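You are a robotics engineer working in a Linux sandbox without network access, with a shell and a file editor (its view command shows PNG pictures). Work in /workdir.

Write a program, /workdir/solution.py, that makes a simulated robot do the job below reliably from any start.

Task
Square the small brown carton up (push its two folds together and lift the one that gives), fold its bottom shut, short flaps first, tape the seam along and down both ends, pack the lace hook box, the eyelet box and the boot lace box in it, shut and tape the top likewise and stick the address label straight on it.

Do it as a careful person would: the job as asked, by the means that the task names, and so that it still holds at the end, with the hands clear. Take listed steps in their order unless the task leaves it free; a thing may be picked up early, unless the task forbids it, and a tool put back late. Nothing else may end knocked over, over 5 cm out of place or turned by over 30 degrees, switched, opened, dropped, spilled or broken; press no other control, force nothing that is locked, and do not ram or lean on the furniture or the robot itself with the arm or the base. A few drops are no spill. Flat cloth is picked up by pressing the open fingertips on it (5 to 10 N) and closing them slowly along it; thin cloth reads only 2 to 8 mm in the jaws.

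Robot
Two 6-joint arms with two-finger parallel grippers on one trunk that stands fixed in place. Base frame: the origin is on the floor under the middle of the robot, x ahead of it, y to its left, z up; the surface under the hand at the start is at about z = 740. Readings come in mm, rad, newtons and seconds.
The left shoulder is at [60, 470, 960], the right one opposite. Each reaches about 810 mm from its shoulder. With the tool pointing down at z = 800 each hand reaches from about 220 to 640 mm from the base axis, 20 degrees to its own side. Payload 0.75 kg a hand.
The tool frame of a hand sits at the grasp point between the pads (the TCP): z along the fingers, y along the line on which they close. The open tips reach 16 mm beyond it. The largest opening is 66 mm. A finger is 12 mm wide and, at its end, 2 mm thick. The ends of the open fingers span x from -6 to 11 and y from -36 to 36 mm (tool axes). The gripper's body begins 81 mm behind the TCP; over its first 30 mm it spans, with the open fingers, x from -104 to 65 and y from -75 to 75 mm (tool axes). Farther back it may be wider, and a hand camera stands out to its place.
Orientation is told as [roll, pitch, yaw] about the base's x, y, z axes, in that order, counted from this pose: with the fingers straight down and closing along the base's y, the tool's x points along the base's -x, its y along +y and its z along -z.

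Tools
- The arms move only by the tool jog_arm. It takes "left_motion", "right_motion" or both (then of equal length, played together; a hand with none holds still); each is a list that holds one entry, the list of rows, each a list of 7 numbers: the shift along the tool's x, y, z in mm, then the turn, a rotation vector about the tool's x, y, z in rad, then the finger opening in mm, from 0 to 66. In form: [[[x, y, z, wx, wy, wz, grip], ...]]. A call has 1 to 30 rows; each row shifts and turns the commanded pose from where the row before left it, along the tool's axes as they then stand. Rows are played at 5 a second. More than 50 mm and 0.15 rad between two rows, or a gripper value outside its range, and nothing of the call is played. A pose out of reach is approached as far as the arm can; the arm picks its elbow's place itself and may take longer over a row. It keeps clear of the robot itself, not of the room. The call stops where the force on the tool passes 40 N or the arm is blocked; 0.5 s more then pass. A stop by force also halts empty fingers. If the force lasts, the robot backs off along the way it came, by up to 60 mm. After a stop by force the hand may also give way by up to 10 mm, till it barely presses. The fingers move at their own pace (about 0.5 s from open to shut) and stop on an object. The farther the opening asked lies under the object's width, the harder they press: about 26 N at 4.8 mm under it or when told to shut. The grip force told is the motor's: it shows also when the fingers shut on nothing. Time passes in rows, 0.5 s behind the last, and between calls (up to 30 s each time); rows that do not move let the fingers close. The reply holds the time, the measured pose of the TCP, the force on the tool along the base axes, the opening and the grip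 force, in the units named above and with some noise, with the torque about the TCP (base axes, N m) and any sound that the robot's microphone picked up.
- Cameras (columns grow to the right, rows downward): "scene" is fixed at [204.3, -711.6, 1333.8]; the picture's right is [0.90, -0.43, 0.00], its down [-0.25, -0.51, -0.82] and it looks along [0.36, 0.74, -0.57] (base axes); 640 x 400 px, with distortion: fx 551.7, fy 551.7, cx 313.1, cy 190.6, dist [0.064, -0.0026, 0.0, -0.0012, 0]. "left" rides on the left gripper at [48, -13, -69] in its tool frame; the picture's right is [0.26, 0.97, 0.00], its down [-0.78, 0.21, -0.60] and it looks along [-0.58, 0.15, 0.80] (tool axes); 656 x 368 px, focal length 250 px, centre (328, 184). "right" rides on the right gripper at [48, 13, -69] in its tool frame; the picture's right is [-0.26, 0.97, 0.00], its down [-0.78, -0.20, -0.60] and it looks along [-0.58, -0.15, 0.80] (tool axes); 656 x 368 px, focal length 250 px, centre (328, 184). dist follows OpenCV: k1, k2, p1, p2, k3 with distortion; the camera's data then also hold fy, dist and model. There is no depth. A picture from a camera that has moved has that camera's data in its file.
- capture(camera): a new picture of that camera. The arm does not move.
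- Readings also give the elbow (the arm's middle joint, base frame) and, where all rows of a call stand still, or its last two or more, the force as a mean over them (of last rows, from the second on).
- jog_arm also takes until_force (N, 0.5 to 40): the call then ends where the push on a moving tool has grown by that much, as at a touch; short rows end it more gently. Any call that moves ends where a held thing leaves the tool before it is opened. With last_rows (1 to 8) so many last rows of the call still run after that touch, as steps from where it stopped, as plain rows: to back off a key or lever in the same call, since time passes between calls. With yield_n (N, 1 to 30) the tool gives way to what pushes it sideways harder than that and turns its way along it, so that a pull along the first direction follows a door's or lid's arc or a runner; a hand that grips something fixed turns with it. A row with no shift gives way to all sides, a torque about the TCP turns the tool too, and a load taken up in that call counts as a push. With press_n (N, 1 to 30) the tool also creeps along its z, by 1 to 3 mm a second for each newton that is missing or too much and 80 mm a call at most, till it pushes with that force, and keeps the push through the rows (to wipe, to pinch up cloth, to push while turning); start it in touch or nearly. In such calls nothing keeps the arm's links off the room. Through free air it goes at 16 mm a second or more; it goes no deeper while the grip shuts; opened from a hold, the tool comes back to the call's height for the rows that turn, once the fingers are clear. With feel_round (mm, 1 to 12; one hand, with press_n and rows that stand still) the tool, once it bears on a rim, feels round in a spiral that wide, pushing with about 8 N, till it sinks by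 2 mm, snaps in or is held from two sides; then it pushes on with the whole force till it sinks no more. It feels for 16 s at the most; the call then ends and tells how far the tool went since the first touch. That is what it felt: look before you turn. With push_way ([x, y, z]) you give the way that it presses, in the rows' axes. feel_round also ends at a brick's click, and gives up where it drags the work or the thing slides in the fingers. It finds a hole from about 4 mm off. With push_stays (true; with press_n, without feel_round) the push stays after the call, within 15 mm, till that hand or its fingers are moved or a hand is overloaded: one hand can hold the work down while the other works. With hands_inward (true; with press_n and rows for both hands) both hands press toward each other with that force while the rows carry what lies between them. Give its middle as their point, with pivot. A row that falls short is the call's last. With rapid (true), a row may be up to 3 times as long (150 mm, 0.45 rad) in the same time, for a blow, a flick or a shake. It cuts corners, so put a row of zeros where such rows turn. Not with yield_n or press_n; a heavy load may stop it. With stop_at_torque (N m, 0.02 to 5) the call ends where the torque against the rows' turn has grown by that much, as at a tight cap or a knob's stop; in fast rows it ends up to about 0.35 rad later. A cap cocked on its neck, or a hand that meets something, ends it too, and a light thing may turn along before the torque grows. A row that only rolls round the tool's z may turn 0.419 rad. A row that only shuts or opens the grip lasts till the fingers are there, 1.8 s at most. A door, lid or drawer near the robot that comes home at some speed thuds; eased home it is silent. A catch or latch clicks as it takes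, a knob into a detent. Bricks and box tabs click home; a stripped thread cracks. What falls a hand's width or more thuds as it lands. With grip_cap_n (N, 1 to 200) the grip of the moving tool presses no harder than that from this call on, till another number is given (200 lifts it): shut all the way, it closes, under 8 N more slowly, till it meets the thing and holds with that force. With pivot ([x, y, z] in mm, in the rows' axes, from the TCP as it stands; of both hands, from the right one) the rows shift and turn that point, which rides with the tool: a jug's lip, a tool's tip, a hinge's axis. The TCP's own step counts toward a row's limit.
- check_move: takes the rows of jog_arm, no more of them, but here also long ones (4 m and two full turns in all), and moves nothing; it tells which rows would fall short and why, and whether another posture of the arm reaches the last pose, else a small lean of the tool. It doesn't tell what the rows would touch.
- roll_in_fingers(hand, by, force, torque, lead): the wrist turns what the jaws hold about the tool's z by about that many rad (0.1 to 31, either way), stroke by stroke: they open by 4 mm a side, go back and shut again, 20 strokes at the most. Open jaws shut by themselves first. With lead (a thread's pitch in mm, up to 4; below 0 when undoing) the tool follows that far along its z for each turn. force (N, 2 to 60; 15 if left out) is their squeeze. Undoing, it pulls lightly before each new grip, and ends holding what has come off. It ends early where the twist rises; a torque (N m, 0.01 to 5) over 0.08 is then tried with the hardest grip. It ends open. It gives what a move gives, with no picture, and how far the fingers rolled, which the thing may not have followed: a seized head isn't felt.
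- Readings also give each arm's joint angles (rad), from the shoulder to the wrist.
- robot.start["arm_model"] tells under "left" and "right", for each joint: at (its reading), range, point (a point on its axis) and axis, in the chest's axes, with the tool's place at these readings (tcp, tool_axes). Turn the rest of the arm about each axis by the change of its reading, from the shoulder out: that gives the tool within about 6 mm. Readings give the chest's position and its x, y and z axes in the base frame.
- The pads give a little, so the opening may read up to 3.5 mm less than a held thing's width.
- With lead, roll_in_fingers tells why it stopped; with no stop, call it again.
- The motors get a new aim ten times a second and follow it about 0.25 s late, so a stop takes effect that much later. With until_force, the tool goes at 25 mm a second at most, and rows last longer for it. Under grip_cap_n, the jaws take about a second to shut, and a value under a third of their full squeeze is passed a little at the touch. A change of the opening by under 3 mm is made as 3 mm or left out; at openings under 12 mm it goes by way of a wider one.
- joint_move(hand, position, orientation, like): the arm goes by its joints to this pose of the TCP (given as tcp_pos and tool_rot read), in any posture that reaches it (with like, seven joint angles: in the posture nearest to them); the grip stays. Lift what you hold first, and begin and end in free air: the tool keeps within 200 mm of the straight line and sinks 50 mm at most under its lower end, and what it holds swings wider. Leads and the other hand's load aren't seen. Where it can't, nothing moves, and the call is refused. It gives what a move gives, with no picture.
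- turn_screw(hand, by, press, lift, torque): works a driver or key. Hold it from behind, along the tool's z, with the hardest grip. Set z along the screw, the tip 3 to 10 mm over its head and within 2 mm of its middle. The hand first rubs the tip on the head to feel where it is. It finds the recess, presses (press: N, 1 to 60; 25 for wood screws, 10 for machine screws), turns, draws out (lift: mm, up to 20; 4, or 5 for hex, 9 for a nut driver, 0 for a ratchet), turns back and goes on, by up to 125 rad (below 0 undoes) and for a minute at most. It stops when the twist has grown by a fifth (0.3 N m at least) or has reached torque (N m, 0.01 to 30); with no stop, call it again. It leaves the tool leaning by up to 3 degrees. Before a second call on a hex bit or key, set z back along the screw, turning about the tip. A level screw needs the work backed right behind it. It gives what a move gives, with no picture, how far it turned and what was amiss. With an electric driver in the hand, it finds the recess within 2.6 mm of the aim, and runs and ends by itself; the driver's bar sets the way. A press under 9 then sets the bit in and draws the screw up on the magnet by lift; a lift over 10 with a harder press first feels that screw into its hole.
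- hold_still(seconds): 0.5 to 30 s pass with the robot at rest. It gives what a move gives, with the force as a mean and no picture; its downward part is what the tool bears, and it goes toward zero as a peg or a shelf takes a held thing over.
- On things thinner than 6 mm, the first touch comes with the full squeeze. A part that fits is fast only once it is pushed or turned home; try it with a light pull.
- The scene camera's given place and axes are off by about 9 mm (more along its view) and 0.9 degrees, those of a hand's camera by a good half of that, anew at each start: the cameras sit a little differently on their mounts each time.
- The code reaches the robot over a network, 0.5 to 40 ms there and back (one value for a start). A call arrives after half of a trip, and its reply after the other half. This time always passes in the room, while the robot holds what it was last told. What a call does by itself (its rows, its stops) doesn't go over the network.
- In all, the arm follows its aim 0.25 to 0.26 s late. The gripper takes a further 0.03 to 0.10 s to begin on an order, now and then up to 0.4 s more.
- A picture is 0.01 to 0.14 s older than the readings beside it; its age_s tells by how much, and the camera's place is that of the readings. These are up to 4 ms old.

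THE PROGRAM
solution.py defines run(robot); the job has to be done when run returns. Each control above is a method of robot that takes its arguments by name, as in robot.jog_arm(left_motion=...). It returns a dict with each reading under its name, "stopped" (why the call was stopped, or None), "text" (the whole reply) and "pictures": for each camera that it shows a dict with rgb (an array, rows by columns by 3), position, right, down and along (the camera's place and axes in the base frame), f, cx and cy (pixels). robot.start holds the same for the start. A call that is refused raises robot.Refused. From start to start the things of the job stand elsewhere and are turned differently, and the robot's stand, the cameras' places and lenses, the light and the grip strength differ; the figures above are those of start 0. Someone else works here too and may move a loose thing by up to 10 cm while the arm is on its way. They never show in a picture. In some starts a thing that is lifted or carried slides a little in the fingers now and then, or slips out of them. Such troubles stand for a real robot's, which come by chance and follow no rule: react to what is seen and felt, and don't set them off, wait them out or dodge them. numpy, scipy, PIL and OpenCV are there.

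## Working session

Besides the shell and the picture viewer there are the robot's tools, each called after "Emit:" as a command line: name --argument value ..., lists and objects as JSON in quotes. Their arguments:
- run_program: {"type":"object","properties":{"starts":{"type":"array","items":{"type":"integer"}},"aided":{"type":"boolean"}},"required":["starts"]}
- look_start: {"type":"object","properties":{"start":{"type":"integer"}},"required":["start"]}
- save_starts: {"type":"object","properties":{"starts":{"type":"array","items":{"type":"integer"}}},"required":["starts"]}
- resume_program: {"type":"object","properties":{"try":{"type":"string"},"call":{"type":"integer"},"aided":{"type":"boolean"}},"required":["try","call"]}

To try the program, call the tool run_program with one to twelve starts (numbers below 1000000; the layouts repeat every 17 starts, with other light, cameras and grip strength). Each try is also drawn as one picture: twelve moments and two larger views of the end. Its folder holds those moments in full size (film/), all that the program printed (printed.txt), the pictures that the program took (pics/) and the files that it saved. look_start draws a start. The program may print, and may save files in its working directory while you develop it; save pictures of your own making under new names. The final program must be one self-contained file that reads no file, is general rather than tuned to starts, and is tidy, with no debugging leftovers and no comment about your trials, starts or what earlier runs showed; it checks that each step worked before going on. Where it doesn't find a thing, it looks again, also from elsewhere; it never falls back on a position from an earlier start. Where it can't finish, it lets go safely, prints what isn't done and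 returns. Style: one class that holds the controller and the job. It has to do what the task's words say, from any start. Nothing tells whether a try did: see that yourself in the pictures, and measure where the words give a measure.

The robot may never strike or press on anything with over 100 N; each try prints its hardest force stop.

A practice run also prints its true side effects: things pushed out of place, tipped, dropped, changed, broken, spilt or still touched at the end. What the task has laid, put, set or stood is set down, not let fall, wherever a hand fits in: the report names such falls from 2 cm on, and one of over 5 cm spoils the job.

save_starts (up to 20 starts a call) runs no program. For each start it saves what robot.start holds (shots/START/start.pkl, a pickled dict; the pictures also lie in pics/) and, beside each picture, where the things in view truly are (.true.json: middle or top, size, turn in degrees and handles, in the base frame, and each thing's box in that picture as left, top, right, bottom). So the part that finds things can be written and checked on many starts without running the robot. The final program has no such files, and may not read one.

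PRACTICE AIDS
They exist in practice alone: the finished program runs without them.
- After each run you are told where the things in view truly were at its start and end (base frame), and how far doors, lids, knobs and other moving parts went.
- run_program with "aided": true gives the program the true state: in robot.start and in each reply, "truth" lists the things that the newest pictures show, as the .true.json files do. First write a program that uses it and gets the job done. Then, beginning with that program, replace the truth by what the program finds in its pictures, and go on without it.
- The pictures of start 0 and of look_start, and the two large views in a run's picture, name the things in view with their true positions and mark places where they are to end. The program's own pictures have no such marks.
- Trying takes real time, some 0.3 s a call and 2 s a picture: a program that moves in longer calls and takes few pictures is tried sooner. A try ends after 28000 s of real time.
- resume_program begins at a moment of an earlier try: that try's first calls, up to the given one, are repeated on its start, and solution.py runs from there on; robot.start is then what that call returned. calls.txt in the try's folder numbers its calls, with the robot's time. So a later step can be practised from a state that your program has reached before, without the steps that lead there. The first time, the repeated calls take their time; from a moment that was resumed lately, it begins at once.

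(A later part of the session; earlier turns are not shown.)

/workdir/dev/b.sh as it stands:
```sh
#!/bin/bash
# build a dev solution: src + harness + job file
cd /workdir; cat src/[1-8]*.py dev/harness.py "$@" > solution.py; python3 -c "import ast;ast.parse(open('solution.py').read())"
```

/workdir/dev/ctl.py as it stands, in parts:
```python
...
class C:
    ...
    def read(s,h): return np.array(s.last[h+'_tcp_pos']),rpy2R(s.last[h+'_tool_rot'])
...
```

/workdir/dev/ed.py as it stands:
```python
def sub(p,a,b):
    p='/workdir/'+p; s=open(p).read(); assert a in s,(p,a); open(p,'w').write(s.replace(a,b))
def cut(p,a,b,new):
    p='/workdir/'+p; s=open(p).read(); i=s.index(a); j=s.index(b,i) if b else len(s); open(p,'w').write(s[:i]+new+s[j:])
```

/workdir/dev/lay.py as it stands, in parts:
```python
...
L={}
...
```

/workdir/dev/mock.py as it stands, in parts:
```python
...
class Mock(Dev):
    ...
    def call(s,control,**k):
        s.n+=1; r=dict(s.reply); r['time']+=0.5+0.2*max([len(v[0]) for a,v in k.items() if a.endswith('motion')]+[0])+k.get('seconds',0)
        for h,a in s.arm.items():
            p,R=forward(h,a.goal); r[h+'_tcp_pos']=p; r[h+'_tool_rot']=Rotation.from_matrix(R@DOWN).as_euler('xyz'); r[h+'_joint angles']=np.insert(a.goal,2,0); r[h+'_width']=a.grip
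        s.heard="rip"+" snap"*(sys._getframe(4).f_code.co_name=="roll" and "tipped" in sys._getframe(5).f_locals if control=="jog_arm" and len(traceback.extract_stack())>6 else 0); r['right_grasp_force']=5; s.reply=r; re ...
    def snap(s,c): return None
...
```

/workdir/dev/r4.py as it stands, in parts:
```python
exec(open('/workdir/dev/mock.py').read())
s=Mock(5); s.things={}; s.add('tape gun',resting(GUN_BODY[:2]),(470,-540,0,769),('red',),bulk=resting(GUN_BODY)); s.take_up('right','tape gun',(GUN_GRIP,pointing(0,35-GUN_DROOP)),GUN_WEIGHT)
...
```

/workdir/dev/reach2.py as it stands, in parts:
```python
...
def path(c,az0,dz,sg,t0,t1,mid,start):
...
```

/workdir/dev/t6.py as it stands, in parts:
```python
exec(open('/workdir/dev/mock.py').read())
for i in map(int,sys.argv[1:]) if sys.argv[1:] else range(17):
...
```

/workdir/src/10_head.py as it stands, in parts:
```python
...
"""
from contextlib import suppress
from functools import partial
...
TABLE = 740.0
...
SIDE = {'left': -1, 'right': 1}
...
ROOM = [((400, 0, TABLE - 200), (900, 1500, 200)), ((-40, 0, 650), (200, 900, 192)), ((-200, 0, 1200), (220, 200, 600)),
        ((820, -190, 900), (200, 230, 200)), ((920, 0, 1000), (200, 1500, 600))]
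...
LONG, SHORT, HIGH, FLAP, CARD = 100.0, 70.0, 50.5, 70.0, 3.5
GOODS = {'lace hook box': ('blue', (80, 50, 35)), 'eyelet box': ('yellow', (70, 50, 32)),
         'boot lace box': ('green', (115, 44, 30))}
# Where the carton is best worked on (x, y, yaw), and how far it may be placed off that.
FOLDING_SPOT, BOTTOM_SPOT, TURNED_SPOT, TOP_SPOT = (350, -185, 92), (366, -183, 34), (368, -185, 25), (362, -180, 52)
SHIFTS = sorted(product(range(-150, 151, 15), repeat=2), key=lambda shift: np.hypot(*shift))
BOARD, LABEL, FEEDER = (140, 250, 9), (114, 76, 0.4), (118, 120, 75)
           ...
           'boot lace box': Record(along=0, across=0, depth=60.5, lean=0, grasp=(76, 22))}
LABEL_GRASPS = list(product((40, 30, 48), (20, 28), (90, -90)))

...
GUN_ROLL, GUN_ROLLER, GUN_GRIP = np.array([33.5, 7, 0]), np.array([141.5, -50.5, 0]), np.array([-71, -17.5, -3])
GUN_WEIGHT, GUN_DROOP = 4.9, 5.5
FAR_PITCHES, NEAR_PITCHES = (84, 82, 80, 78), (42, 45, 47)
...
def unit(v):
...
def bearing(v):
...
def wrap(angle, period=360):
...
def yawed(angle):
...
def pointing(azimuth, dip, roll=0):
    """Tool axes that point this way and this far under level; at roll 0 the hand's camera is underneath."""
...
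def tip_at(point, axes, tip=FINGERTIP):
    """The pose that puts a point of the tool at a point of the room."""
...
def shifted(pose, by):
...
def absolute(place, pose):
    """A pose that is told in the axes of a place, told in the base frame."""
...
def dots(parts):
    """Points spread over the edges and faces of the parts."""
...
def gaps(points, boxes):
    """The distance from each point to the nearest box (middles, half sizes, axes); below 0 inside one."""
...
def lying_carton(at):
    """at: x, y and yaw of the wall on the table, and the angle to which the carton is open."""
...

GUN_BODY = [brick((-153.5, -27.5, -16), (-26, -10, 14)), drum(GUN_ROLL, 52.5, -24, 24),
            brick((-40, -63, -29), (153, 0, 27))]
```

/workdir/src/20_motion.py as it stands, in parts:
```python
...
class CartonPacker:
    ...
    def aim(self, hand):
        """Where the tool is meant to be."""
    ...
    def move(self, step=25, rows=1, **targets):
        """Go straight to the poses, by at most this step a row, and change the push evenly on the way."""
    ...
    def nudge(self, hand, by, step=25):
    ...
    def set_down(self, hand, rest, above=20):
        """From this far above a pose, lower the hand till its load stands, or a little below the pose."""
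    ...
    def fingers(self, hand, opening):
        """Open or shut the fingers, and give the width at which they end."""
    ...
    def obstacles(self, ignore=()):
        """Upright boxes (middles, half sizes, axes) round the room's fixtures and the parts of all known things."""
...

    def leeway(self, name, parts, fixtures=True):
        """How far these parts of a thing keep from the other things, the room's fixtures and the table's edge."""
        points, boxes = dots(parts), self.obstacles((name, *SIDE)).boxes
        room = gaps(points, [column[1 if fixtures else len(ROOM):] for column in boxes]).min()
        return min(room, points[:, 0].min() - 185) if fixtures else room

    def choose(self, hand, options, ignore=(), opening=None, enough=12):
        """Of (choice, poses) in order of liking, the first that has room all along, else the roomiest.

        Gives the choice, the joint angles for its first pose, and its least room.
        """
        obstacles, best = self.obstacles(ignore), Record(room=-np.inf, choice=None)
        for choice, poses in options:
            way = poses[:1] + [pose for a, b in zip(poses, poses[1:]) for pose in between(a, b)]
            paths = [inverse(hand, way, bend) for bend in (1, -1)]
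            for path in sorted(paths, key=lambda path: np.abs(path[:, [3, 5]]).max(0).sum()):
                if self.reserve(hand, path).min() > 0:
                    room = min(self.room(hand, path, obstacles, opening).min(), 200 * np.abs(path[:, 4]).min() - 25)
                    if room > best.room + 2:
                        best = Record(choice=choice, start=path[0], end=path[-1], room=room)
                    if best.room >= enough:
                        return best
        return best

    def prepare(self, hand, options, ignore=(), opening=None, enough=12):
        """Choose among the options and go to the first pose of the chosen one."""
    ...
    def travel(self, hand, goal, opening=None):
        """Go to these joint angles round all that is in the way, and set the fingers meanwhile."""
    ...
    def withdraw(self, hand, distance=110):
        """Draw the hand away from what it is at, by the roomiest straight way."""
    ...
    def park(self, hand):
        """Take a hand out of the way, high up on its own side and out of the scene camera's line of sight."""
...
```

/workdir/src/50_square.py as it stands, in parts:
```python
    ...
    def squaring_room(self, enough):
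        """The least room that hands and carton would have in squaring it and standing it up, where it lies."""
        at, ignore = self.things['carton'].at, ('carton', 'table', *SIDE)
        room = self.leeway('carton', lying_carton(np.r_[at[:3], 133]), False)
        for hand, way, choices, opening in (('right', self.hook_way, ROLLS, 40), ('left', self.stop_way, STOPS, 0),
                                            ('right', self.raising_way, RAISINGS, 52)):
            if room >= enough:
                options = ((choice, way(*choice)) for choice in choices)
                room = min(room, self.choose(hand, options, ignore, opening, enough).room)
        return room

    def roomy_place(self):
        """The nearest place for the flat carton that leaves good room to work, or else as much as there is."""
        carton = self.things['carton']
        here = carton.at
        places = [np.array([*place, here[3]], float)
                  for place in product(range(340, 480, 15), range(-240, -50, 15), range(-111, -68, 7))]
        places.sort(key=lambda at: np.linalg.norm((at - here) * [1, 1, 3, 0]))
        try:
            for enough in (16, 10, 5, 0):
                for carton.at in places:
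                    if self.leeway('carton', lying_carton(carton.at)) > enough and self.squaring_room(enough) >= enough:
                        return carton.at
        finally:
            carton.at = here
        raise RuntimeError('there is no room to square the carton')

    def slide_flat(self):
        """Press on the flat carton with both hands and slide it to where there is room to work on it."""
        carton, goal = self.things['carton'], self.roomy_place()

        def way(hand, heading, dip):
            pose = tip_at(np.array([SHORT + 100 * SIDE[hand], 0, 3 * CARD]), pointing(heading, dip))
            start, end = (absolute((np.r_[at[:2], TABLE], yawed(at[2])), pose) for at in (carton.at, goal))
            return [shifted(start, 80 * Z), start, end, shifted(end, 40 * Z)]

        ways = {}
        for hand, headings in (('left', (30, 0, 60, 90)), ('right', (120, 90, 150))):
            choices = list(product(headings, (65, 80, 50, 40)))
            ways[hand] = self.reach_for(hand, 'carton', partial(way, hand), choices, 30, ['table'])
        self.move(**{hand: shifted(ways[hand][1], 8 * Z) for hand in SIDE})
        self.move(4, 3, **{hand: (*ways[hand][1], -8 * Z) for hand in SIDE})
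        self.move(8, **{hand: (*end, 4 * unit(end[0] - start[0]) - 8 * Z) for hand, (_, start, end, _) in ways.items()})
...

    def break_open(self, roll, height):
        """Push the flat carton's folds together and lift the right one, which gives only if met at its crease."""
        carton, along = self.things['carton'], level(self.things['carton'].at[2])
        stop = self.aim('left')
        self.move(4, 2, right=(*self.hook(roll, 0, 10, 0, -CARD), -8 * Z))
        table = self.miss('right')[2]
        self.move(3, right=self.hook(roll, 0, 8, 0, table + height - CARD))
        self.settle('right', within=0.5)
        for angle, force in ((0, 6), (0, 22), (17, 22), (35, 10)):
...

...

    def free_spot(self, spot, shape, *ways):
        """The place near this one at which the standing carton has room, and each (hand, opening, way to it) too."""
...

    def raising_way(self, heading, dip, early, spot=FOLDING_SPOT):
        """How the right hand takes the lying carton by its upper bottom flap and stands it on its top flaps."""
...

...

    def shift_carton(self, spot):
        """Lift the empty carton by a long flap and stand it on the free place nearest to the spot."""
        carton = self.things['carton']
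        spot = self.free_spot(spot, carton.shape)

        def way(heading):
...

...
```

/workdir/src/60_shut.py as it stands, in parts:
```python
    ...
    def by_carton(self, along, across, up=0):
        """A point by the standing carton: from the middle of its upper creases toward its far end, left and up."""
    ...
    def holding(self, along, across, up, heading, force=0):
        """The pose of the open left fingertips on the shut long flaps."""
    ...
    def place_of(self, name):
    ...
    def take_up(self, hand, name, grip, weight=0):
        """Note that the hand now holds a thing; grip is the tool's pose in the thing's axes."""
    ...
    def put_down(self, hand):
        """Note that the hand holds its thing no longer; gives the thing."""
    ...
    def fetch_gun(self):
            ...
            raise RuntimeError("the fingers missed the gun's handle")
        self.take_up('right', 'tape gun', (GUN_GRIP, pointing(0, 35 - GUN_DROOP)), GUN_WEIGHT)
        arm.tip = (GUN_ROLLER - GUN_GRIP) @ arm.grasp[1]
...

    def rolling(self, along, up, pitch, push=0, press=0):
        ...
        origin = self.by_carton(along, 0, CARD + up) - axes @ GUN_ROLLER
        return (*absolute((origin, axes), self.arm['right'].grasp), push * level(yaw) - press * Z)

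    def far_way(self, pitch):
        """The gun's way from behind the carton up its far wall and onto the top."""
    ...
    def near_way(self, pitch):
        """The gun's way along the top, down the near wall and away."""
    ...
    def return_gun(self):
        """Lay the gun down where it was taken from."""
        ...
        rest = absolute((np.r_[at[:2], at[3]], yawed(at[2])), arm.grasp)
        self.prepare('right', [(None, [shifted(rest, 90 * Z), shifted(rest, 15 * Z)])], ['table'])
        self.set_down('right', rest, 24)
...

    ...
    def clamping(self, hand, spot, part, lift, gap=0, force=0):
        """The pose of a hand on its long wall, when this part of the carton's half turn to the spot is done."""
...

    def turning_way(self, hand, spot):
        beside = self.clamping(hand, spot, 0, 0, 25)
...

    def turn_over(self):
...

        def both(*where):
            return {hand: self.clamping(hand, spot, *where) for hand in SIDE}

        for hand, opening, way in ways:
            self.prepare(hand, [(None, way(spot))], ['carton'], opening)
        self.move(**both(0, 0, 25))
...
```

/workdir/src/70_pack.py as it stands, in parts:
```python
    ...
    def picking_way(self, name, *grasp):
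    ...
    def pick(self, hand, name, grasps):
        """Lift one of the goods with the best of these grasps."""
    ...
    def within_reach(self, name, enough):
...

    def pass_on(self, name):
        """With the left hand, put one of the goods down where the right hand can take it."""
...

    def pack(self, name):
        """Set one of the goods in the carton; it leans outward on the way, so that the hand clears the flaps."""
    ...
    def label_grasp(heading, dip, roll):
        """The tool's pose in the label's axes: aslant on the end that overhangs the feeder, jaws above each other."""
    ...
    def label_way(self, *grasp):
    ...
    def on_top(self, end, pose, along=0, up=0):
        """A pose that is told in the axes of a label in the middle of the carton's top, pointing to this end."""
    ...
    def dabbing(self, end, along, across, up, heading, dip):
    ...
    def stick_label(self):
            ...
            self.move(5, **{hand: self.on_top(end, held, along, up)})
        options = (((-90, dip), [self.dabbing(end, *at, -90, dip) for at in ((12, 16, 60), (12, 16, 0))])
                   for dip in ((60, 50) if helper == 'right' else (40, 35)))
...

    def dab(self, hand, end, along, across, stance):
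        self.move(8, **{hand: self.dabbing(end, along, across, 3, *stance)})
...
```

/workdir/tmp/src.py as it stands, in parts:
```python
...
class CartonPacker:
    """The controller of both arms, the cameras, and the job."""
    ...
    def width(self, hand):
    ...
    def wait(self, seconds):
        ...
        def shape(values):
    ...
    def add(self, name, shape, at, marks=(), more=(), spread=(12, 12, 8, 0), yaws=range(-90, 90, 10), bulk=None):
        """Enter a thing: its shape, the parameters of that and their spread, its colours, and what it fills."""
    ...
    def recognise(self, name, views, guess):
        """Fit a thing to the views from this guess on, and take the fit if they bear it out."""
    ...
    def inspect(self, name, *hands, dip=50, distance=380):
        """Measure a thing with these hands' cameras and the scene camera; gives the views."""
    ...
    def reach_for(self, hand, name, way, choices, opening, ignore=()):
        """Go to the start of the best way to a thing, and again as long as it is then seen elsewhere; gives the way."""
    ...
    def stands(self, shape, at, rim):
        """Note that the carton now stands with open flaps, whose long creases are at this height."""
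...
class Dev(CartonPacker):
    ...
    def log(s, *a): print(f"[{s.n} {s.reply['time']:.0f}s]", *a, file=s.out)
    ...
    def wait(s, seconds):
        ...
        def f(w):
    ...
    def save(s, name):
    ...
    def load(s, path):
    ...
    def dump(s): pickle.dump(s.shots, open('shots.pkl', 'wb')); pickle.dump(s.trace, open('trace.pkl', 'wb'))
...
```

```bash
cd /workdir && python3 - <<'EOF'
exec(open('/workdir/dev/ed.py').read())
cut('dev/mock.py','s.heard="rip"'," r['right_grasp_force']=5","s.heard='rip'+' snap'*any('tipped' in f.f_locals for f,_ in traceback.walk_stack(sys._getframe()));")
EOF
cat > dev/mall.sh <<'EOF'
#!/bin/bash
cd /workdir; (python3 dev/t6.py 0 2 4 6 8 10 12 14 16 > tmp/m1.txt &  python3 dev/t6.py 1 3 5 7 9 11 13 15 > tmp/m2.txt; wait); cat tmp/m1.txt tmp/m2.txt | sort -n | cut -c1-${W:-330}
EOF
chmod +x dev/mall.sh; dev/mall.sh; python3 - <<'EOF'
import sys; sys.path.insert(0,'/workdir/dev')
from lay import L
for i in range(17):
    T=L[i]; print(i,*[f"{k[:5]}{[round(x) for x in T[k]['centre'][:2]]}{T[k]['yaw']:.0f}" for k in ('small brown carton','goods board','label feeder','lace hook box','boot lace box') if k in T])
EOF
```

```text
0 there is no free place for the carton @turn_over>free_spot drag[-45. -27.] B[0. 0.] return_gun:r-9(leaflet#2/s146@1/5) 462s cpu7
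1 there is no free place for the carton @turn_over>free_spot drag[-12.   3.] B[0. 0.] 452s cpu6
2 the left arm cannot reach its place @stick_label>move>play drag[ -7. -18.] B[0. 0.] stick_label:r-1(carton#8/s25@3/10) 987s cpu13
3 unreachable slide_flatleft @square_up>slide_flat>reach_for slide_flat:l-inf(far@0/10) 8s cpu0
4 there is no place to pass the eyelet box on @pack>pass_on drag[-11.   1.] B[0. 0.] 631s cpu6
5 ok drag[-0. -1.] B[0. 0.] 967s cpu9
6 ok drag[-6. 27.] B[0. 0.] 1040s cpu8
7 there is no free place for the carton @turn_over>free_spot drag[-10. -30.] B[0. 0.] 487s cpu6
8 ok drag[ 0. -1.] B[0. 0.] 1062s cpu9
9 unreachable slide_flatleft @square_up>slide_flat>reach_for slide_flat:l-inf(far@0/10) 9s cpu0
10 ok drag[ 20. -17.] B[0. 0.] 1000s cpu6
11 ok drag[ 0. -1.] B[0. 0.] 1057s cpu8
12 unreachable slide_flatleft @square_up>slide_flat>reach_for slide_flat:l-inf(far@0/9) 7s cpu0
13 there is no free place for the carton @turn_over>free_spot drag[-10. -33.] B[0. 0.] 457s cpu8
14 there is no place to pass the boot lace box on @pack>pass_on drag[-0. -1.] B[0. 0.] 636s cpu4
15 unreachable slide_flatleft @square_up>slide_flat>reach_for slide_flat:l-inf(far@0/10) 8s cpu0
16 unreachable slide_flatleft @square_up>slide_flat>reach_for slide_flat:l-inf(far@0/11) 8s cpu1
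0 small[475, -49]-81 goods[344, 239]86 label[539, 206]-82 lace [338, 154]86 boot [351, 325]86
1 small[367, -154]-81 goods[346, 185]-95 label[531, 174]-81 lace [353, 270]-95 boot [338, 99]-95
2 small[422, -148]-95 goods[365, 217]98 label[541, 87]-82 lace [377, 133]98 boot [353, 303]98
3 small[440, -278]-76 goods[324, 207]88 label[558, 33]-90 lace [321, 122]88 boot [326, 293]88
4 small[396, -182]-97 goods[307, 98]83 label[489, 104]-105 lace [296, 14]83 boot [318, 183]83
5 small[405, -157]-93 lace [316, 203]-86 boot [327, 33]-86
6 small[361, -193]-65 goods[386, 282]-85 label[560, 169]-88 lace [379, 367]-85 boot [393, 196]-85
7 small[440, -61]-93 goods[327, 233]-87 lace [322, 318]-87 boot [331, 147]-87
8 small[395, -104]-88 goods[327, 245]-94 label[502, 159]-108 lace [332, 330]-94 boot [322, 160]-94
9 small[448, -231]-125 goods[327, 222]91 label[545, 160]-110 lace [329, 137]91 boot [324, 308]91
10 small[380, -164]-114 goods[328, 112]-91 label[490, 201]-79 lace [329, 197]-91 boot [327, 26]-91
11 small[418, -100]-90 goods[374, 202]87 label[548, 220]-90 lace [369, 117]87 boot [379, 288]86
12 small[468, -200]-90 goods[393, 135]-90 label[598, 120]-90 lace [393, 220]-90 boot [393, 49]-90
13 small[395, -118]-76 goods[344, 166]-89 label[498, 232]-94 lace [342, 251]-89 boot [345, 80]-89
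14 small[426, -173]-108 goods[328, 106]91 label[548, 162]-82 lace [329, 21]91 boot [327, 192]91
15 small[452, -219]-62 goods[385, 229]-87 label[558, 77]-79 lace [380, 314]-87 boot [389, 144]-87
16 small[407, -247]-100 goods[385, 16]-77 lace [366, 99]-77 boot [404, -68]-77
```

```bash
cd /workdir && python3 - <<'EOF'
exec(open('/workdir/dev/ed.py').read())
sub('src/10_head.py',"from contextlib import suppress","from contextlib import contextmanager, suppress")
sub('src/10_head.py',"""GUN_BODY = [""","""GUN_GRASP = GUN_GRIP, pointing(0, 35 - GUN_DROOP)
GUN_BODY = [""")
p='src/20_motion.py'
cut(p,"    def leeway(self, name","    def choose(self",'''    def leeway(self, parts, *ignore, fixtures=True):
        """How far the parts keep from all things but those named, the room's fixtures and the table's edge."""
        points, boxes = dots(parts), self.obstacles((*ignore, *SIDE)).boxes
        room = gaps(points, [column[1 if fixtures else len(ROOM):] for column in boxes]).min()
        return min(room, points[:, 0].min() - 185) if fixtures else room

    @contextmanager
    def supposing(self, name, at):
        """Plan as if a thing were at another place."""
        thing = self.things[name]
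        before, thing.at = thing.at, at
        try:
            yield
        finally:
            thing.at = before

''')
p='src/50_square.py'
sub(p,"self.leeway('carton', lying_carton(np.r_[at[:3], 133]), False)","self.leeway(lying_carton(np.r_[at[:3], 133]), 'carton', fixtures=False)")
cut(p,"    def roomy_place(self):","    def break_open(",'''    def roomy_place(self):
        """The nearest place for the flat carton that leaves good room to work, or else as much as there is."""
        here = self.things['carton'].at
        places = [np.array([*place, here[3]], float)
                  for place in product(range(340, 480, 15), range(-240, -50, 15), range(-111, -68, 7))]
        places.sort(key=lambda at: np.linalg.norm((at - here) * [1, 1, 3, 0]))
        for enough, at in product((16, 10, 5, 0), places):
            with self.supposing('carton', at):
                if self.leeway(lying_carton(at), 'carton') > enough and self.squaring_room(enough) >= enough:
                    return at
        raise RuntimeError('there is no room to square the carton')

    def slide_flat(self):
        """Press both right fingertips on the flat carton and slide it to where there is room to work on it."""
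        carton, goal = self.things['carton'], self.roomy_place()

        def way(heading, dip):
            pose = tip_at(np.array([SHORT, 0, 3 * CARD]), pointing(heading, dip))
            start, end = (absolute((np.r_[at[:2], TABLE], yawed(at[2])), pose) for at in (carton.at, goal))
            return [shifted(start, 130 * Z), start, end, shifted(end, 40 * Z)]

        _, start, end, above = self.reach_for('right', 'carton', way, list(product((90, 135), (86, 80))), 66, ['table'])
        self.move(right=shifted(start, 12 * Z))
        self.move(4, 3, right=(*start, -9 * Z))
        self.move(8, right=(*end, 4 * unit(end[0] - start[0]) - 9 * Z))
        self.move(4, 3, right=end)
        carton.at = goal
        self.move(8, right=above)
        self.inspect('carton', 'right')

''')
cut(p,"    def free_spot(self","    def raising_way(",'''    def free_spot(self, spot, shape, ways=lambda at: []):
        """The place near this one where the standing carton has room, and each (hand, opening, poses) of the ways."""
        best, found = -np.inf, None
        for shift in SHIFTS:
            at, cost = np.r_[np.add(spot[:2], shift), spot[2], 90, np.zeros(4)], np.hypot(*shift) / 12
            if 10 - cost > best:
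                room = min(10, self.leeway(shape(at), 'carton') - 5)
                for hand, opening, poses in ways(at) if room - cost > best else []:
                    if room - cost > best:
                        room = min(room, self.choose(hand, [(None, poses)], ('carton', *SIDE), opening).room)
                if room > -3 and room - cost > best:
                    best, found = room - cost, at
        if found is None:
            raise RuntimeError('there is no free place for the carton')
        return found

''')
sub(p,'''    def shift_carton(self, spot):
        """Lift the empty carton by a long flap and stand it on the free place nearest to the spot."""
        carton = self.things['carton']
        spot = self.free_spot(spot, carton.shape)
''','''    def working_ways(self, at):
        """The tightest ways that the hands take at the carton if it stands here: in taping it and turning it over."""
        with self.supposing('carton', at):
            ways = [('right', 22, self.far_way(FAR_PITCHES[-1]) + self.near_way(NEAR_PITCHES[1])),
                    ('left', 50, [self.holding(-58, -2, 0, -35)[:2], self.holding(0, 55, 0, 0)[:2]])]
            if self.things['carton'].shape is upturned_carton:
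                ways += self.turning_ways(np.r_[at[:2], TURNED_YAW])
            return ways

    def shift_carton(self, spot):
        """Lift the empty carton by a long flap and stand it on the free place nearest to the spot."""
        carton = self.things['carton']
        spot = self.free_spot(spot, carton.shape, self.working_ways)
''')
sub('src/10_head.py',"FOLDING_SPOT, BOTTOM_SPOT, TURNED_SPOT, TOP_SPOT = (350, -185, 92), (366, -183, 34), (368, -185, 25), (362, -180, 52)","FOLDING_SPOT, BOTTOM_SPOT, TOP_SPOT, TURNED_YAW = (350, -185, 92), (366, -183, 34), (362, -180, 52), 25")
p='src/60_shut.py'
sub(p,"self.take_up('right', 'tape gun', (GUN_GRIP, pointing(0, 35 - GUN_DROOP)), GUN_WEIGHT)","self.take_up('right', 'tape gun', GUN_GRASP, GUN_WEIGHT)")
sub(p,"absolute((origin, axes), self.arm['right'].grasp)","absolute((origin, axes), GUN_GRASP)")
sub(p,"self.prepare('right', [(None, [shifted(rest, 90 * Z), shifted(rest, 15 * Z)])], ['table'])","self.travel('right', self.choose('right', [(None, [shifted(rest, 90 * Z), rest])], ['table']).start)")
cut(p,"    def turning_way(self","        def both(",'''    def turning_ways(self, spot):
        ways = []
        for hand, opening in (('right', 56), ('left', 0)):
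            beside = self.clamping(hand, spot, 0, 0, 25)
            turning = [self.clamping(hand, spot, part, 22) for part in np.linspace(0, 1, 9)]
            ways.append((hand, opening, [shifted(beside, 60 * Z), beside, *turning, self.clamping(hand, spot, 1, 0, 20)]))
        return ways

    def turn_over(self):
        """Clamp the carton between both hands and turn it end over end; the shut left fingers are its pivot."""
        spot = self.free_spot((*self.things['carton'].at[:2], TURNED_YAW), upright_carton, self.turning_ways)

''')
sub(p,"""        for hand, opening, way in ways:
            self.prepare(hand, [(None, way(spot))], ['carton'], opening)""","""        for hand, opening, way in self.turning_ways(spot):
            self.prepare(hand, [(None, way)], ['carton'], opening)""")
p='src/70_pack.py'
cut(p,"    def pass_on(self, name):","    def pack(self, name):",'''    def passing_place(self, name):
        """A free place on the board or the table that both hands reach, and the left hand's grasps that fit it."""
        grasps = [(heading, dip, 0, 2) for dip in (70, 55) for heading in (0, 180)]
        middle, axes = self.place_of('board')
        spots = [(*(middle + axes[:, 1] * off)[:2], bearing(axes[:, 0]), TABLE + BOARD[2]) for off in (-85, 85)]
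        spots += sorted(product(range(260, 560, 20), range(-100, 120, 20), (0, -30, 30, -60, 60), [TABLE]),
                        key=lambda spot: abs(spot[1] + 20) + abs(spot[2]) / 2 + abs(spot[0] - 300) / 8)
        for enough, at in product((18, 8), np.array(spots, float)):
            with self.supposing(name, at):
                below = ['board'] if at[3] > TABLE else []
                if self.leeway(self.things[name].shape(at), name, *below) > enough and self.within_reach(name, enough / 2 + 4):
                    fit = [grasp for grasp in grasps if self.choose(
                        'left', [(None, self.picking_way(name, *grasp))], (name, *SIDE), 66).room > enough / 2]
                    if fit:
                        return at, fit
        raise RuntimeError(f'there is no place to pass the {name} on')

    def lay_down(self, hand, at):
        """Set the box in the hand down at this place and let go of it."""
        rest = absolute((np.r_[at[:2], at[3]], yawed(at[2])), self.arm[hand].grasp)
        self.prepare(hand, [(None, [shifted(rest, 70 * Z), shifted(rest, 20 * Z)])])
        self.set_down(hand, rest)
        self.put_down(hand).at = at
        self.fingers(hand, 66)
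        self.nudge(hand, 90 * Z)

    def pass_on(self, name):
        """With the left hand, put one of the goods down where the right hand can take it."""
        at, grasps = self.passing_place(name)
        self.pick('left', name, grasps)
        self.lay_down('left', at)
        self.park('left')

''')
cut(p,"        options = (((-90, dip)","    def dab(self",'''        stance = self.face_label(helper, end, [(12, 16)])
        self.dab(helper, end, 12, 16, stance)
        self.fingers(hand, 10)
        self.nudge(hand, -42 * unit(self.aim(hand)[1][:, 2] * [1, 1, 0]), 3)
        self.nudge(helper, 15 * Z, 5)
        for side in SIDE:
            self.withdraw(side)
            self.park(side)
        spots = list(product((20, 0, -20), (-16, 6, 28)))
        stance = self.face_label('right', end, spots)
        for along, across in spots:
            self.move(8, right=self.dabbing(end, along, across, 14, *stance))
            self.dab('right', end, along, across, stance)
        self.nudge('right', 15 * Z, 5)
        self.withdraw('right')

    def face_label(self, hand, end, spots):
        """Bring the open fingers over the label; gives the heading and dip in which they reach these spots on it."""
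        stances = product((end + 90, end + 70) if hand == 'right' else (-90, -110, -125), (60, 50, 40, 35))
        ways = ((stance, [self.dabbing(end, *spots[0], 60, *stance)] + [self.dabbing(end, *at, 0, *stance) for at in spots])
                for stance in stances)
        return self.prepare(hand, ways, ['carton'], 56)

''')
EOF
W=260 dev/mall.sh
```

```text
0 ok drag[-45. -27.] B[-15.  30.] 1038s cpu8
1 ok drag[-12.   3.] B[ 0. 15.] 1035s cpu10
2 ok drag[ -7. -18.] B[0. 0.] stick_label:r-1(carton#8/s25@3/10) 1027s cpu14
3 ok drag[-25.  37.] B[0. 0.] stick_label:r-18(carton#8/s24@4/10) 1099s cpu8
4 ok drag[-11.   1.] B[-15. -30.] 1082s cpu10
5 ok drag[-0. -1.] B[  0. -15.] 981s cpu10
6 ok drag[-6. 27.] B[0. 0.] 1043s cpu8
7 ok drag[-10. -30.] B[ 0. 15.] 1098s cpu11
8 ok drag[ 0. -1.] B[0. 0.] 1076s cpu9
9 ok drag[-18.  20.] B[0. 0.] 1099s cpu11
10 ok drag[ 20. -17.] B[-30. -15.] 1009s cpu8
11 ok drag[ 0. -1.] B[0. 0.] 1072s cpu8
12 ok drag[-38.   4.] B[0. 0.] 1039s cpu7
13 ok drag[-10. -33.] B[ 0. 15.] 1033s cpu11
14 ok drag[-0. -1.] B[-30.   0.] 1016s cpu7
15 ok drag[-52.  53.] B[0. 0.] stick_label:r-19(carton#8/s20@3/10) 1097s cpu8
16 there is no free place for the carton @shift_carton>free_spot drag[-67.   6.] 290s cpu5
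```

```bash
cd /workdir && cat > dev/t9.py <<'EOF'
exec(open('/workdir/dev/mock.py').read())
for i in map(int,sys.argv[1:]):
    s=Mock(i); s.stands(upright_carton,(*TOP_SPOT,90,90,90,90,90),843.5)
    for n in GOODS: del s.things[n]
    print(i,s.things['label'].at)
    for hand,end in (('left',180),('right',0)):
      for dip in (20,28,35):
        out=[]
        for h in (0,10,20,30,40,48):
            r=[]
            for roll in (90,-90):
                g=(h,dip,roll); lay=[s.on_top(end,s.label_grasp(*g),*at) for at in ((16,110),(0,9))]
                r.append((s.choose(hand,[(None,s.label_way(*g))],('label',*SIDE),30).room,s.choose(hand,[(None,lay)],(*SIDE,),10).room,s.choose(hand,[(None,lay)],('carton',*SIDE),10).room))
            out.append('%d:%4.0f %4.0f %4.0f'%(h,*max(r,key=min)))
        print(' ',hand[0],dip,' | '.join(out).replace('-inf','   .'))
EOF
python3 dev/t9.py 3 15 2 5
```

```text
3 [533.  33.   0. 815.]
  l 20 0: -19    .    . | 10: -17   -4   12 | 20: -17   -4   51 | 30:   .   -4   67 | 40:   .   -4   74 | 48:   .   -4   52
  l 28 0:  -4    .    . | 10:  -4   -1   19 | 20:  -4   -1   63 | 30:   .   -1   80 | 40:   .   -1   78 | 48:   .   -1   44
  l 35 0:  10    .    . | 10:  10    0    1 | 20:  -1    0   45 | 30:   .    0   87 | 40:   .    0   75 | 48:   .    0   43
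  r 20 0:  21   -4   29 | 10: -17   -4   44 | 20: -17   -4   55 | 30: -18   -4   70 | 40: -23   -4   75 | 48: -23   -4   75
  r 28 0:  23   -1   47 | 10:  -4   -1   92 | 20:  -4   -1   92 | 30: -20   -1   81 | 40: -22   -1   81 | 48: -23   -1   75
  r 35 0:  10    0   27 | 10:  10    0   87 | 20:  -1    0   81 | 30: -19    0   89 | 40: -22    0   83 | 48: -22    0   93
15 [533.5  72.2  11.  815. ]
  l 20 0: -19    .    . | 10:  -8   -4   12 | 20:   .   -4   63 | 30:   .   -4   75 | 40:   .   -4   75 | 48:   .   -4   52
  l 28 0:  -4    .    . | 10:  -0   -1    8 | 20:   .   -1   73 | 30:   .   -1   92 | 40:   .   -1   78 | 48:   .   -1   44
  l 35 0:  11    .    . | 10:  10    0    1 | 20:   1    0   45 | 30:   .    0   92 | 40:   .    0   75 | 48:   .    0   43
  r 20 0:  27   -4   29 | 10:  -8   -4   44 | 20: -11   -4   55 | 30: -22   -4   70 | 40: -21   -4   75 | 48: -21   -4   73
  r 28 0:  29   -1   47 | 10:  -0   -1   60 | 20:  -2   -1   69 | 30: -21   -1   92 | 40: -19   -1   92 | 48: -20   -1   75
  r 35 0:  11    0   27 | 10:  10    0   87 | 20:   1    0   81 | 30: -22    0  100 | 40: -21    0   83 | 48: -20    0   76
2 [516.2  83.5   8.  815. ]
  l 20 0:  -3    .    . | 10:   5   -4   12 | 20: -11   -4   58 | 30:   .   -4   75 | 40:   .   -4   75 | 48:   .   -4   52
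  l 28 0:   7    .    . | 10:   7   -1    8 | 20:  -2   -1   66 | 30:   .   -1   82 | 40:   .   -1   78 | 48:   .   -1   44
  l 35 0:  18    .    . | 10:  10    0    1 | 20:   7    0   45 | 30:   .    0   88 | 40:   .    0   75 | 48:   .    0   43
  r 20 0:  -3   -4   56 | 10:   5   -4   44 | 20: -11   -4   55 | 30: -11   -4   70 | 40: -22   -4   75 | 48: -20   -4   73
  r 28 0:   7   -1   52 | 10:   7   -1   60 | 20:  -2   -1   69 | 30:  -2   -1   81 | 40: -18   -1   92 | 48: -18   -1   75
  r 35 0:  18    0   27 | 10:  10    0   87 | 20:   7    0   81 | 30:   3    0   89 | 40: -22    0   83 | 48: -21    0   93
5 [461.5 171.8 -11.  815. ]
  l 20 0:  15    .    . | 10:  13   -4   21 | 20:  14   -4   63 | 30:  17   -4   67 | 40:  25   -4   67 | 48:  21   -4   52
  l 28 0:  42    .    . | 10:  42   -1   19 | 20:  42   -1   73 | 30:  42   -1   83 | 40:  42   -1   78 | 48:  42   -1   47
  l 35 0:  49    .    . | 10:  49    0    1 | 20:  49    0   45 | 30:  49    0   92 | 40:  49    0   77 | 48:  37    0   43
  r 20 0:   .   -4   56 | 10:   .   -4   75 | 20:   .   -4   75 | 30:   .   -4   75 | 40:  24   -4   75 | 48:  21   -4   75
  r 28 0:   .   -1   52 | 10:   .   -1   92 | 20:   .   -1   92 | 30:   .   -1   92 | 40:  31   -1   92 | 48:  42   -1   75
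  r 35 0:   .    0   27 | 10:   .    0   87 | 20:   .    0  102 | 30:   .    0  100 | 40:  24    0   83 | 48:  37    0   93
```

```bash
cd /workdir && sed -i 's/LABEL_GRASPS = list(product((40, 30, 48), (20, 28), (90, -90)))/LABEL_GRASPS = list(product((40, 30, 48, 0, 15), (20, 28), (90, -90)))/' src/10_head.py && cat > dev/t10.py <<'EOF'
exec(open('/workdir/dev/mock.py').read())
s=Mock(16); print({k:t.at for k,t in s.things.items()})
for shape,rim,yaws in ((upturned_carton,911,(22,34)),(upright_carton,843.5,(40,52,64))):
  for yaw in yaws:
    print(shape.__name__,yaw)
    for y in (-205,-225,-245,-265):
        out=[]
        for x in (320,345,370,395):
            at=np.r_[x,y,yaw,90,0,0,0,0]; s.stands(shape,at,rim)
            out.append('%4.0f:'%s.leeway(shape(at),'carton')+''.join('%4.0f'%s.choose(h,[(None,p)],('carton',*SIDE),o).room for h,o,p in s.working_ways(at)))
        print(y,' |'.join(out).replace('-inf','   .'))
EOF
python3 dev/t10.py
```

```text
{'carton': array([ 407., -247., -100.,    2.]), 'lace hook box': array([366.,  99.,  13., 749.]), 'eyelet box': array([385.,  14.,  13., 749.]), 'boot lace box': array([404., -68.,  13., 749.]), 'board': array([385.,  16.,  13., 740.]), 'label': array([515., 200.,   0., 815.]), 'tape gun': array([ 452., -581.,  -11.,  769.])}
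upturned_carton 22
-205   -4:   .  10   7  -4 |  -2:   .   3   7  19 |   0:  49   .   7  19 |   5:  44   .   7  10
-225   11:   .   .   7  -4 |  17:   .   .   7  19 |  23:  34   .   7  19 |  28:  39   .   7   7
-245   13:   .   .   7  -4 |  37:   .   .   7  19 |  42:  21   .   7  19 |  47:  27   .   7   4
-265   13:   .   .   6  -4 |  41:   .   .  -5  19 |  58:   .   .  -8  19 |  64:  17   .  -3   9
upturned_carton 34
-205   -8:   .  26   7  -4 |  -5:  14  17   7  11 |  -4:  24  -4   7  19 |  -4:  13   .   7  10
-225   -4:   .  -0   7  -4 |   0:   .   .   7  11 |   6:  17   .   7  19 |  11:  27   .   7   7
-245   11:   .   .   7  -4 |  20:   .   .   7  11 |  25:  15   .   7  19 |  31:  30   .   7   4
-265   12:   .   .   7  -4 |  36:   .   .   7  11 |  42:   4   .   7  19 |  48:  31   .   7   9
upright_carton 40
-205   -5: -48  10 | -10: -27  12 |  -5:  -4   4 |  -3:  20   .
-225   -3: -53   6 |  -3: -30   . |  -3:  -6   . |   2:  19   .
-245    5: -45   . |  11: -25   . |  16:  -3   . |  21:  21   .
-265   12:   .   . |  31: -15   . |  36:   5   . |  41:  24   .
upright_carton 52
-205   -3:   4  16 |  -3:  25  19 | -10:  45  -6 | -10:  21   .
-225    3:   7   . |  -3:  24   . |  -3:  44   . |  -3:  21   .
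-245   15:  10   . |   3:  27   . |   7:  46   . |  13:  21   .
-265   18:  17   . |  22:  33   . |  26:  46   . |  32:  21   .
upright_carton 64
-205   -3:  46   6 |  -3:  52   . |  -3:  50   . | -10:  21   .
-225    8:  41   . |   1:  46   . |  -3:  50   . |  -3:  25   .
-245   20:  37   . |  13:  41   . |   4:  46   . |  10:  25   .
-265   28:  33   . |  30:  38   . |  24:  41   . |  29:  25   .
```

```bash
cd /workdir && cat > src/80_job.py <<'EOF'

    # -------------------------------------------------------------------------------------------------- the job

    def steps(self):
        return [('finding the things', self.survey),
                ('squaring the carton up', self.square_up),
                ('standing the carton on its top flaps', self.stand_up),
                ('folding the short bottom flaps', self.start_short_flaps),
                ('creasing the short bottom flaps', self.crease_short_flaps),
                ('placing the carton for taping', partial(self.shift_carton, BOTTOM_SPOT)),
                ('shutting and taping the bottom', self.shut_and_tape),
                ('turning the carton over', self.turn_over),
                ('placing the carton for packing', partial(self.shift_carton, TOP_SPOT)),
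                *((f'packing the {name}', partial(self.pack, name)) for name in GOODS),
                ('folding the short top flaps', self.crease_short_flaps),
                ('shutting and taping the top', self.shut_and_tape),
                ('sticking the label on', self.stick_label)]

    def let_go(self, hand):
        """Put back what the hand holds, or else open it where it is, and take it out of the way."""
        arm = self.arm[hand]
        if arm.held and self.width(hand) < 12:
            self.put_down(hand)
        if not arm.held and self.width(hand) > 1:
            self.fingers(hand, min(66, self.width(hand) + 12))
        with suppress(RuntimeError):
            self.withdraw(hand)
        if arm.held:
            name, thing = arm.held
            self.return_gun() if name == 'tape gun' else self.lay_down(hand, thing.at)
        self.park(hand)

    def recover(self):
        """After a step has failed: free both hands, and see how the carton now stands."""
        for hand in ('right', 'left') * 2:
            with suppress(RuntimeError, self.robot.Refused):
                self.let_go(hand)
        if 'carton' in self.things:
            with suppress(RuntimeError, self.robot.Refused):
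                self.inspect('carton', 'right', 'left')

    def attempt(self, title, step):
        for _ in range(4):
            try:
                step()
                return True
            except (RuntimeError, self.robot.Refused) as trouble:
                print(f'Trouble in {title}: {trouble}.')
                self.recover()
        return False

    def work(self):
        steps = self.steps()
        while steps and self.attempt(*steps[0]):
            steps.pop(0)
        print('Not done: ' + '; '.join(title for title, _ in steps) + '.' if steps else 'The carton is packed and labelled.')
EOF
cat > src/90_run.py <<'EOF'


def run(robot):
    CartonPacker(robot).work()
EOF
python3 - <<'EOF'
exec(open('/workdir/dev/ed.py').read())
sub('src/70_pack.py',"""        self.withdraw('right')

    def face_label""","""        self.withdraw('right')
        self.check_label()

    def check_label(self):
        \"\"\"See that the label lies straight on the carton's top.\"\"\"
        carton = self.things['carton']
        views = self.inspect('carton', 'right', dip=70, distance=300)
        middle = self.by_carton(0, 0, CARD)
        if not self.recognise('label', views, (*middle[:2], carton.at[2], middle[2])):
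            raise RuntimeError('the label is not on the carton')
        if abs(wrap(self.things['label'].at[2] - carton.at[2], 180)) > 10:
            print('The label sticks askew.')

    def face_label""")
EOF
cat > dev/j3.py <<'EOF'
STOP = os.environ.get('X', None) or open('/workdir/tmp/stop').read().strip()
NAMES = 'survey square stand short crease1 shift1 tape1 turn shift2 pack0 pack1 pack2 crease2 tape2 label'.split()
def steps(s): return [(n, f) for n, (_, f) in zip(NAMES, s.steps())]
def key(r): return '%.1f_%.0f_%.0f' % (r['time'], r['left_tcp_pos'][0] * 10, r['right_tcp_pos'][1] * 10)
def job(s):
    S = steps(s); names = [n for n, _ in S]; first = 0
    if s.robot.start['time'] > 1:
        f = min(glob.glob('/workdir/tmp/ck/*.pkl'), key=lambda f: np.abs(np.array(os.path.basename(f).split('_')[:3], float) - np.array(key(s.robot.start).split('_'), float)) @ [1, 1, 1] - os.path.getmtime(f) * 1e-7)
        s.load(f); first = names.index(f[:-4].split('_')[-1]) + 1; s.log('LOADED', f)
    for name, fn in S[first:]:
        def step():
            s.stage = name; s.log('=====', name)
            try: fn()
            except (RuntimeError, s.robot.Refused) as e:
                s.log('TROUBLE', name, e, '@' + '>'.join(f.name for f in traceback.extract_tb(e.__traceback__)[1:6] if f.name not in ('follow', 'play'))); s.dump(); raise
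        if not s.attempt(name, step): s.log('GAVE UP', name); break
        s.wait(0.5); s.save('/workdir/tmp/ck/' + key(s.reply) + '_' + name); s.dump()
        if name == STOP: break
EOF
cat > dev/st.sh <<'EOF'
#!/bin/bash
# status of runs: st.sh RUN...
cd /workdir/runs; for r in "$@"; do for d in ${r}_start*; do echo "== $d: $(grep -h SAVED $d/log.txt | sed -E 's/.*_([a-z0-9]+) call ([0-9]+)/\1:\2/' | tr '\n' ' ') $(grep -h 'END' $d/log.txt)"; grep -hE "TROUBLE|GAVE|EXC|stopped|left the|thud|Error" $d/log.txt | sed -E 's/\(the readings are[^)]*\)//; s/; the commanded pose is now the measured one//' | cut -c1-${W:-190} | head -${N:-8}; done; done
EOF
chmod +x dev/st.sh; dev/b.sh dev/j3.py; python3 dev/t6.py 3 15 2 5; cat dev/lg.sh
```

```text
3 ok drag[-25.  37.] B[0. 0.] 1107s cpu8
15 ok drag[-52.  53.] B[0. 0.] 1114s cpu8
2 ok drag[ -7. -18.] B[0. 0.] 1032s cpu14
5 ok drag[-0. -1.] B[  0. -15.] 987s cpu10
#!/bin/bash
# condensed log of a run: lg.sh RUN [from-pattern] [to-pattern]
f=$(ls -d /workdir/runs/$1*|head -1)/log.txt
awk -v a="${2:-.}" -v b="${3:-ZZZ}" '$0~a{p=1} p{print} p&&$0~b{exit}' $f | grep -v -E "\.settle|SAVED|LOADED|^ |^$" | sed -E 's/ +/ /g; s/\[ /[/g; s/\. / /g; s/\.\]/]/g; s/ \]/]/g; s/tilt 0 //; s/ 0\.0s$//; s/ [0-9]+s\]/]/; s/'"'"'//g' | cut -c1-${W:-230}
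```

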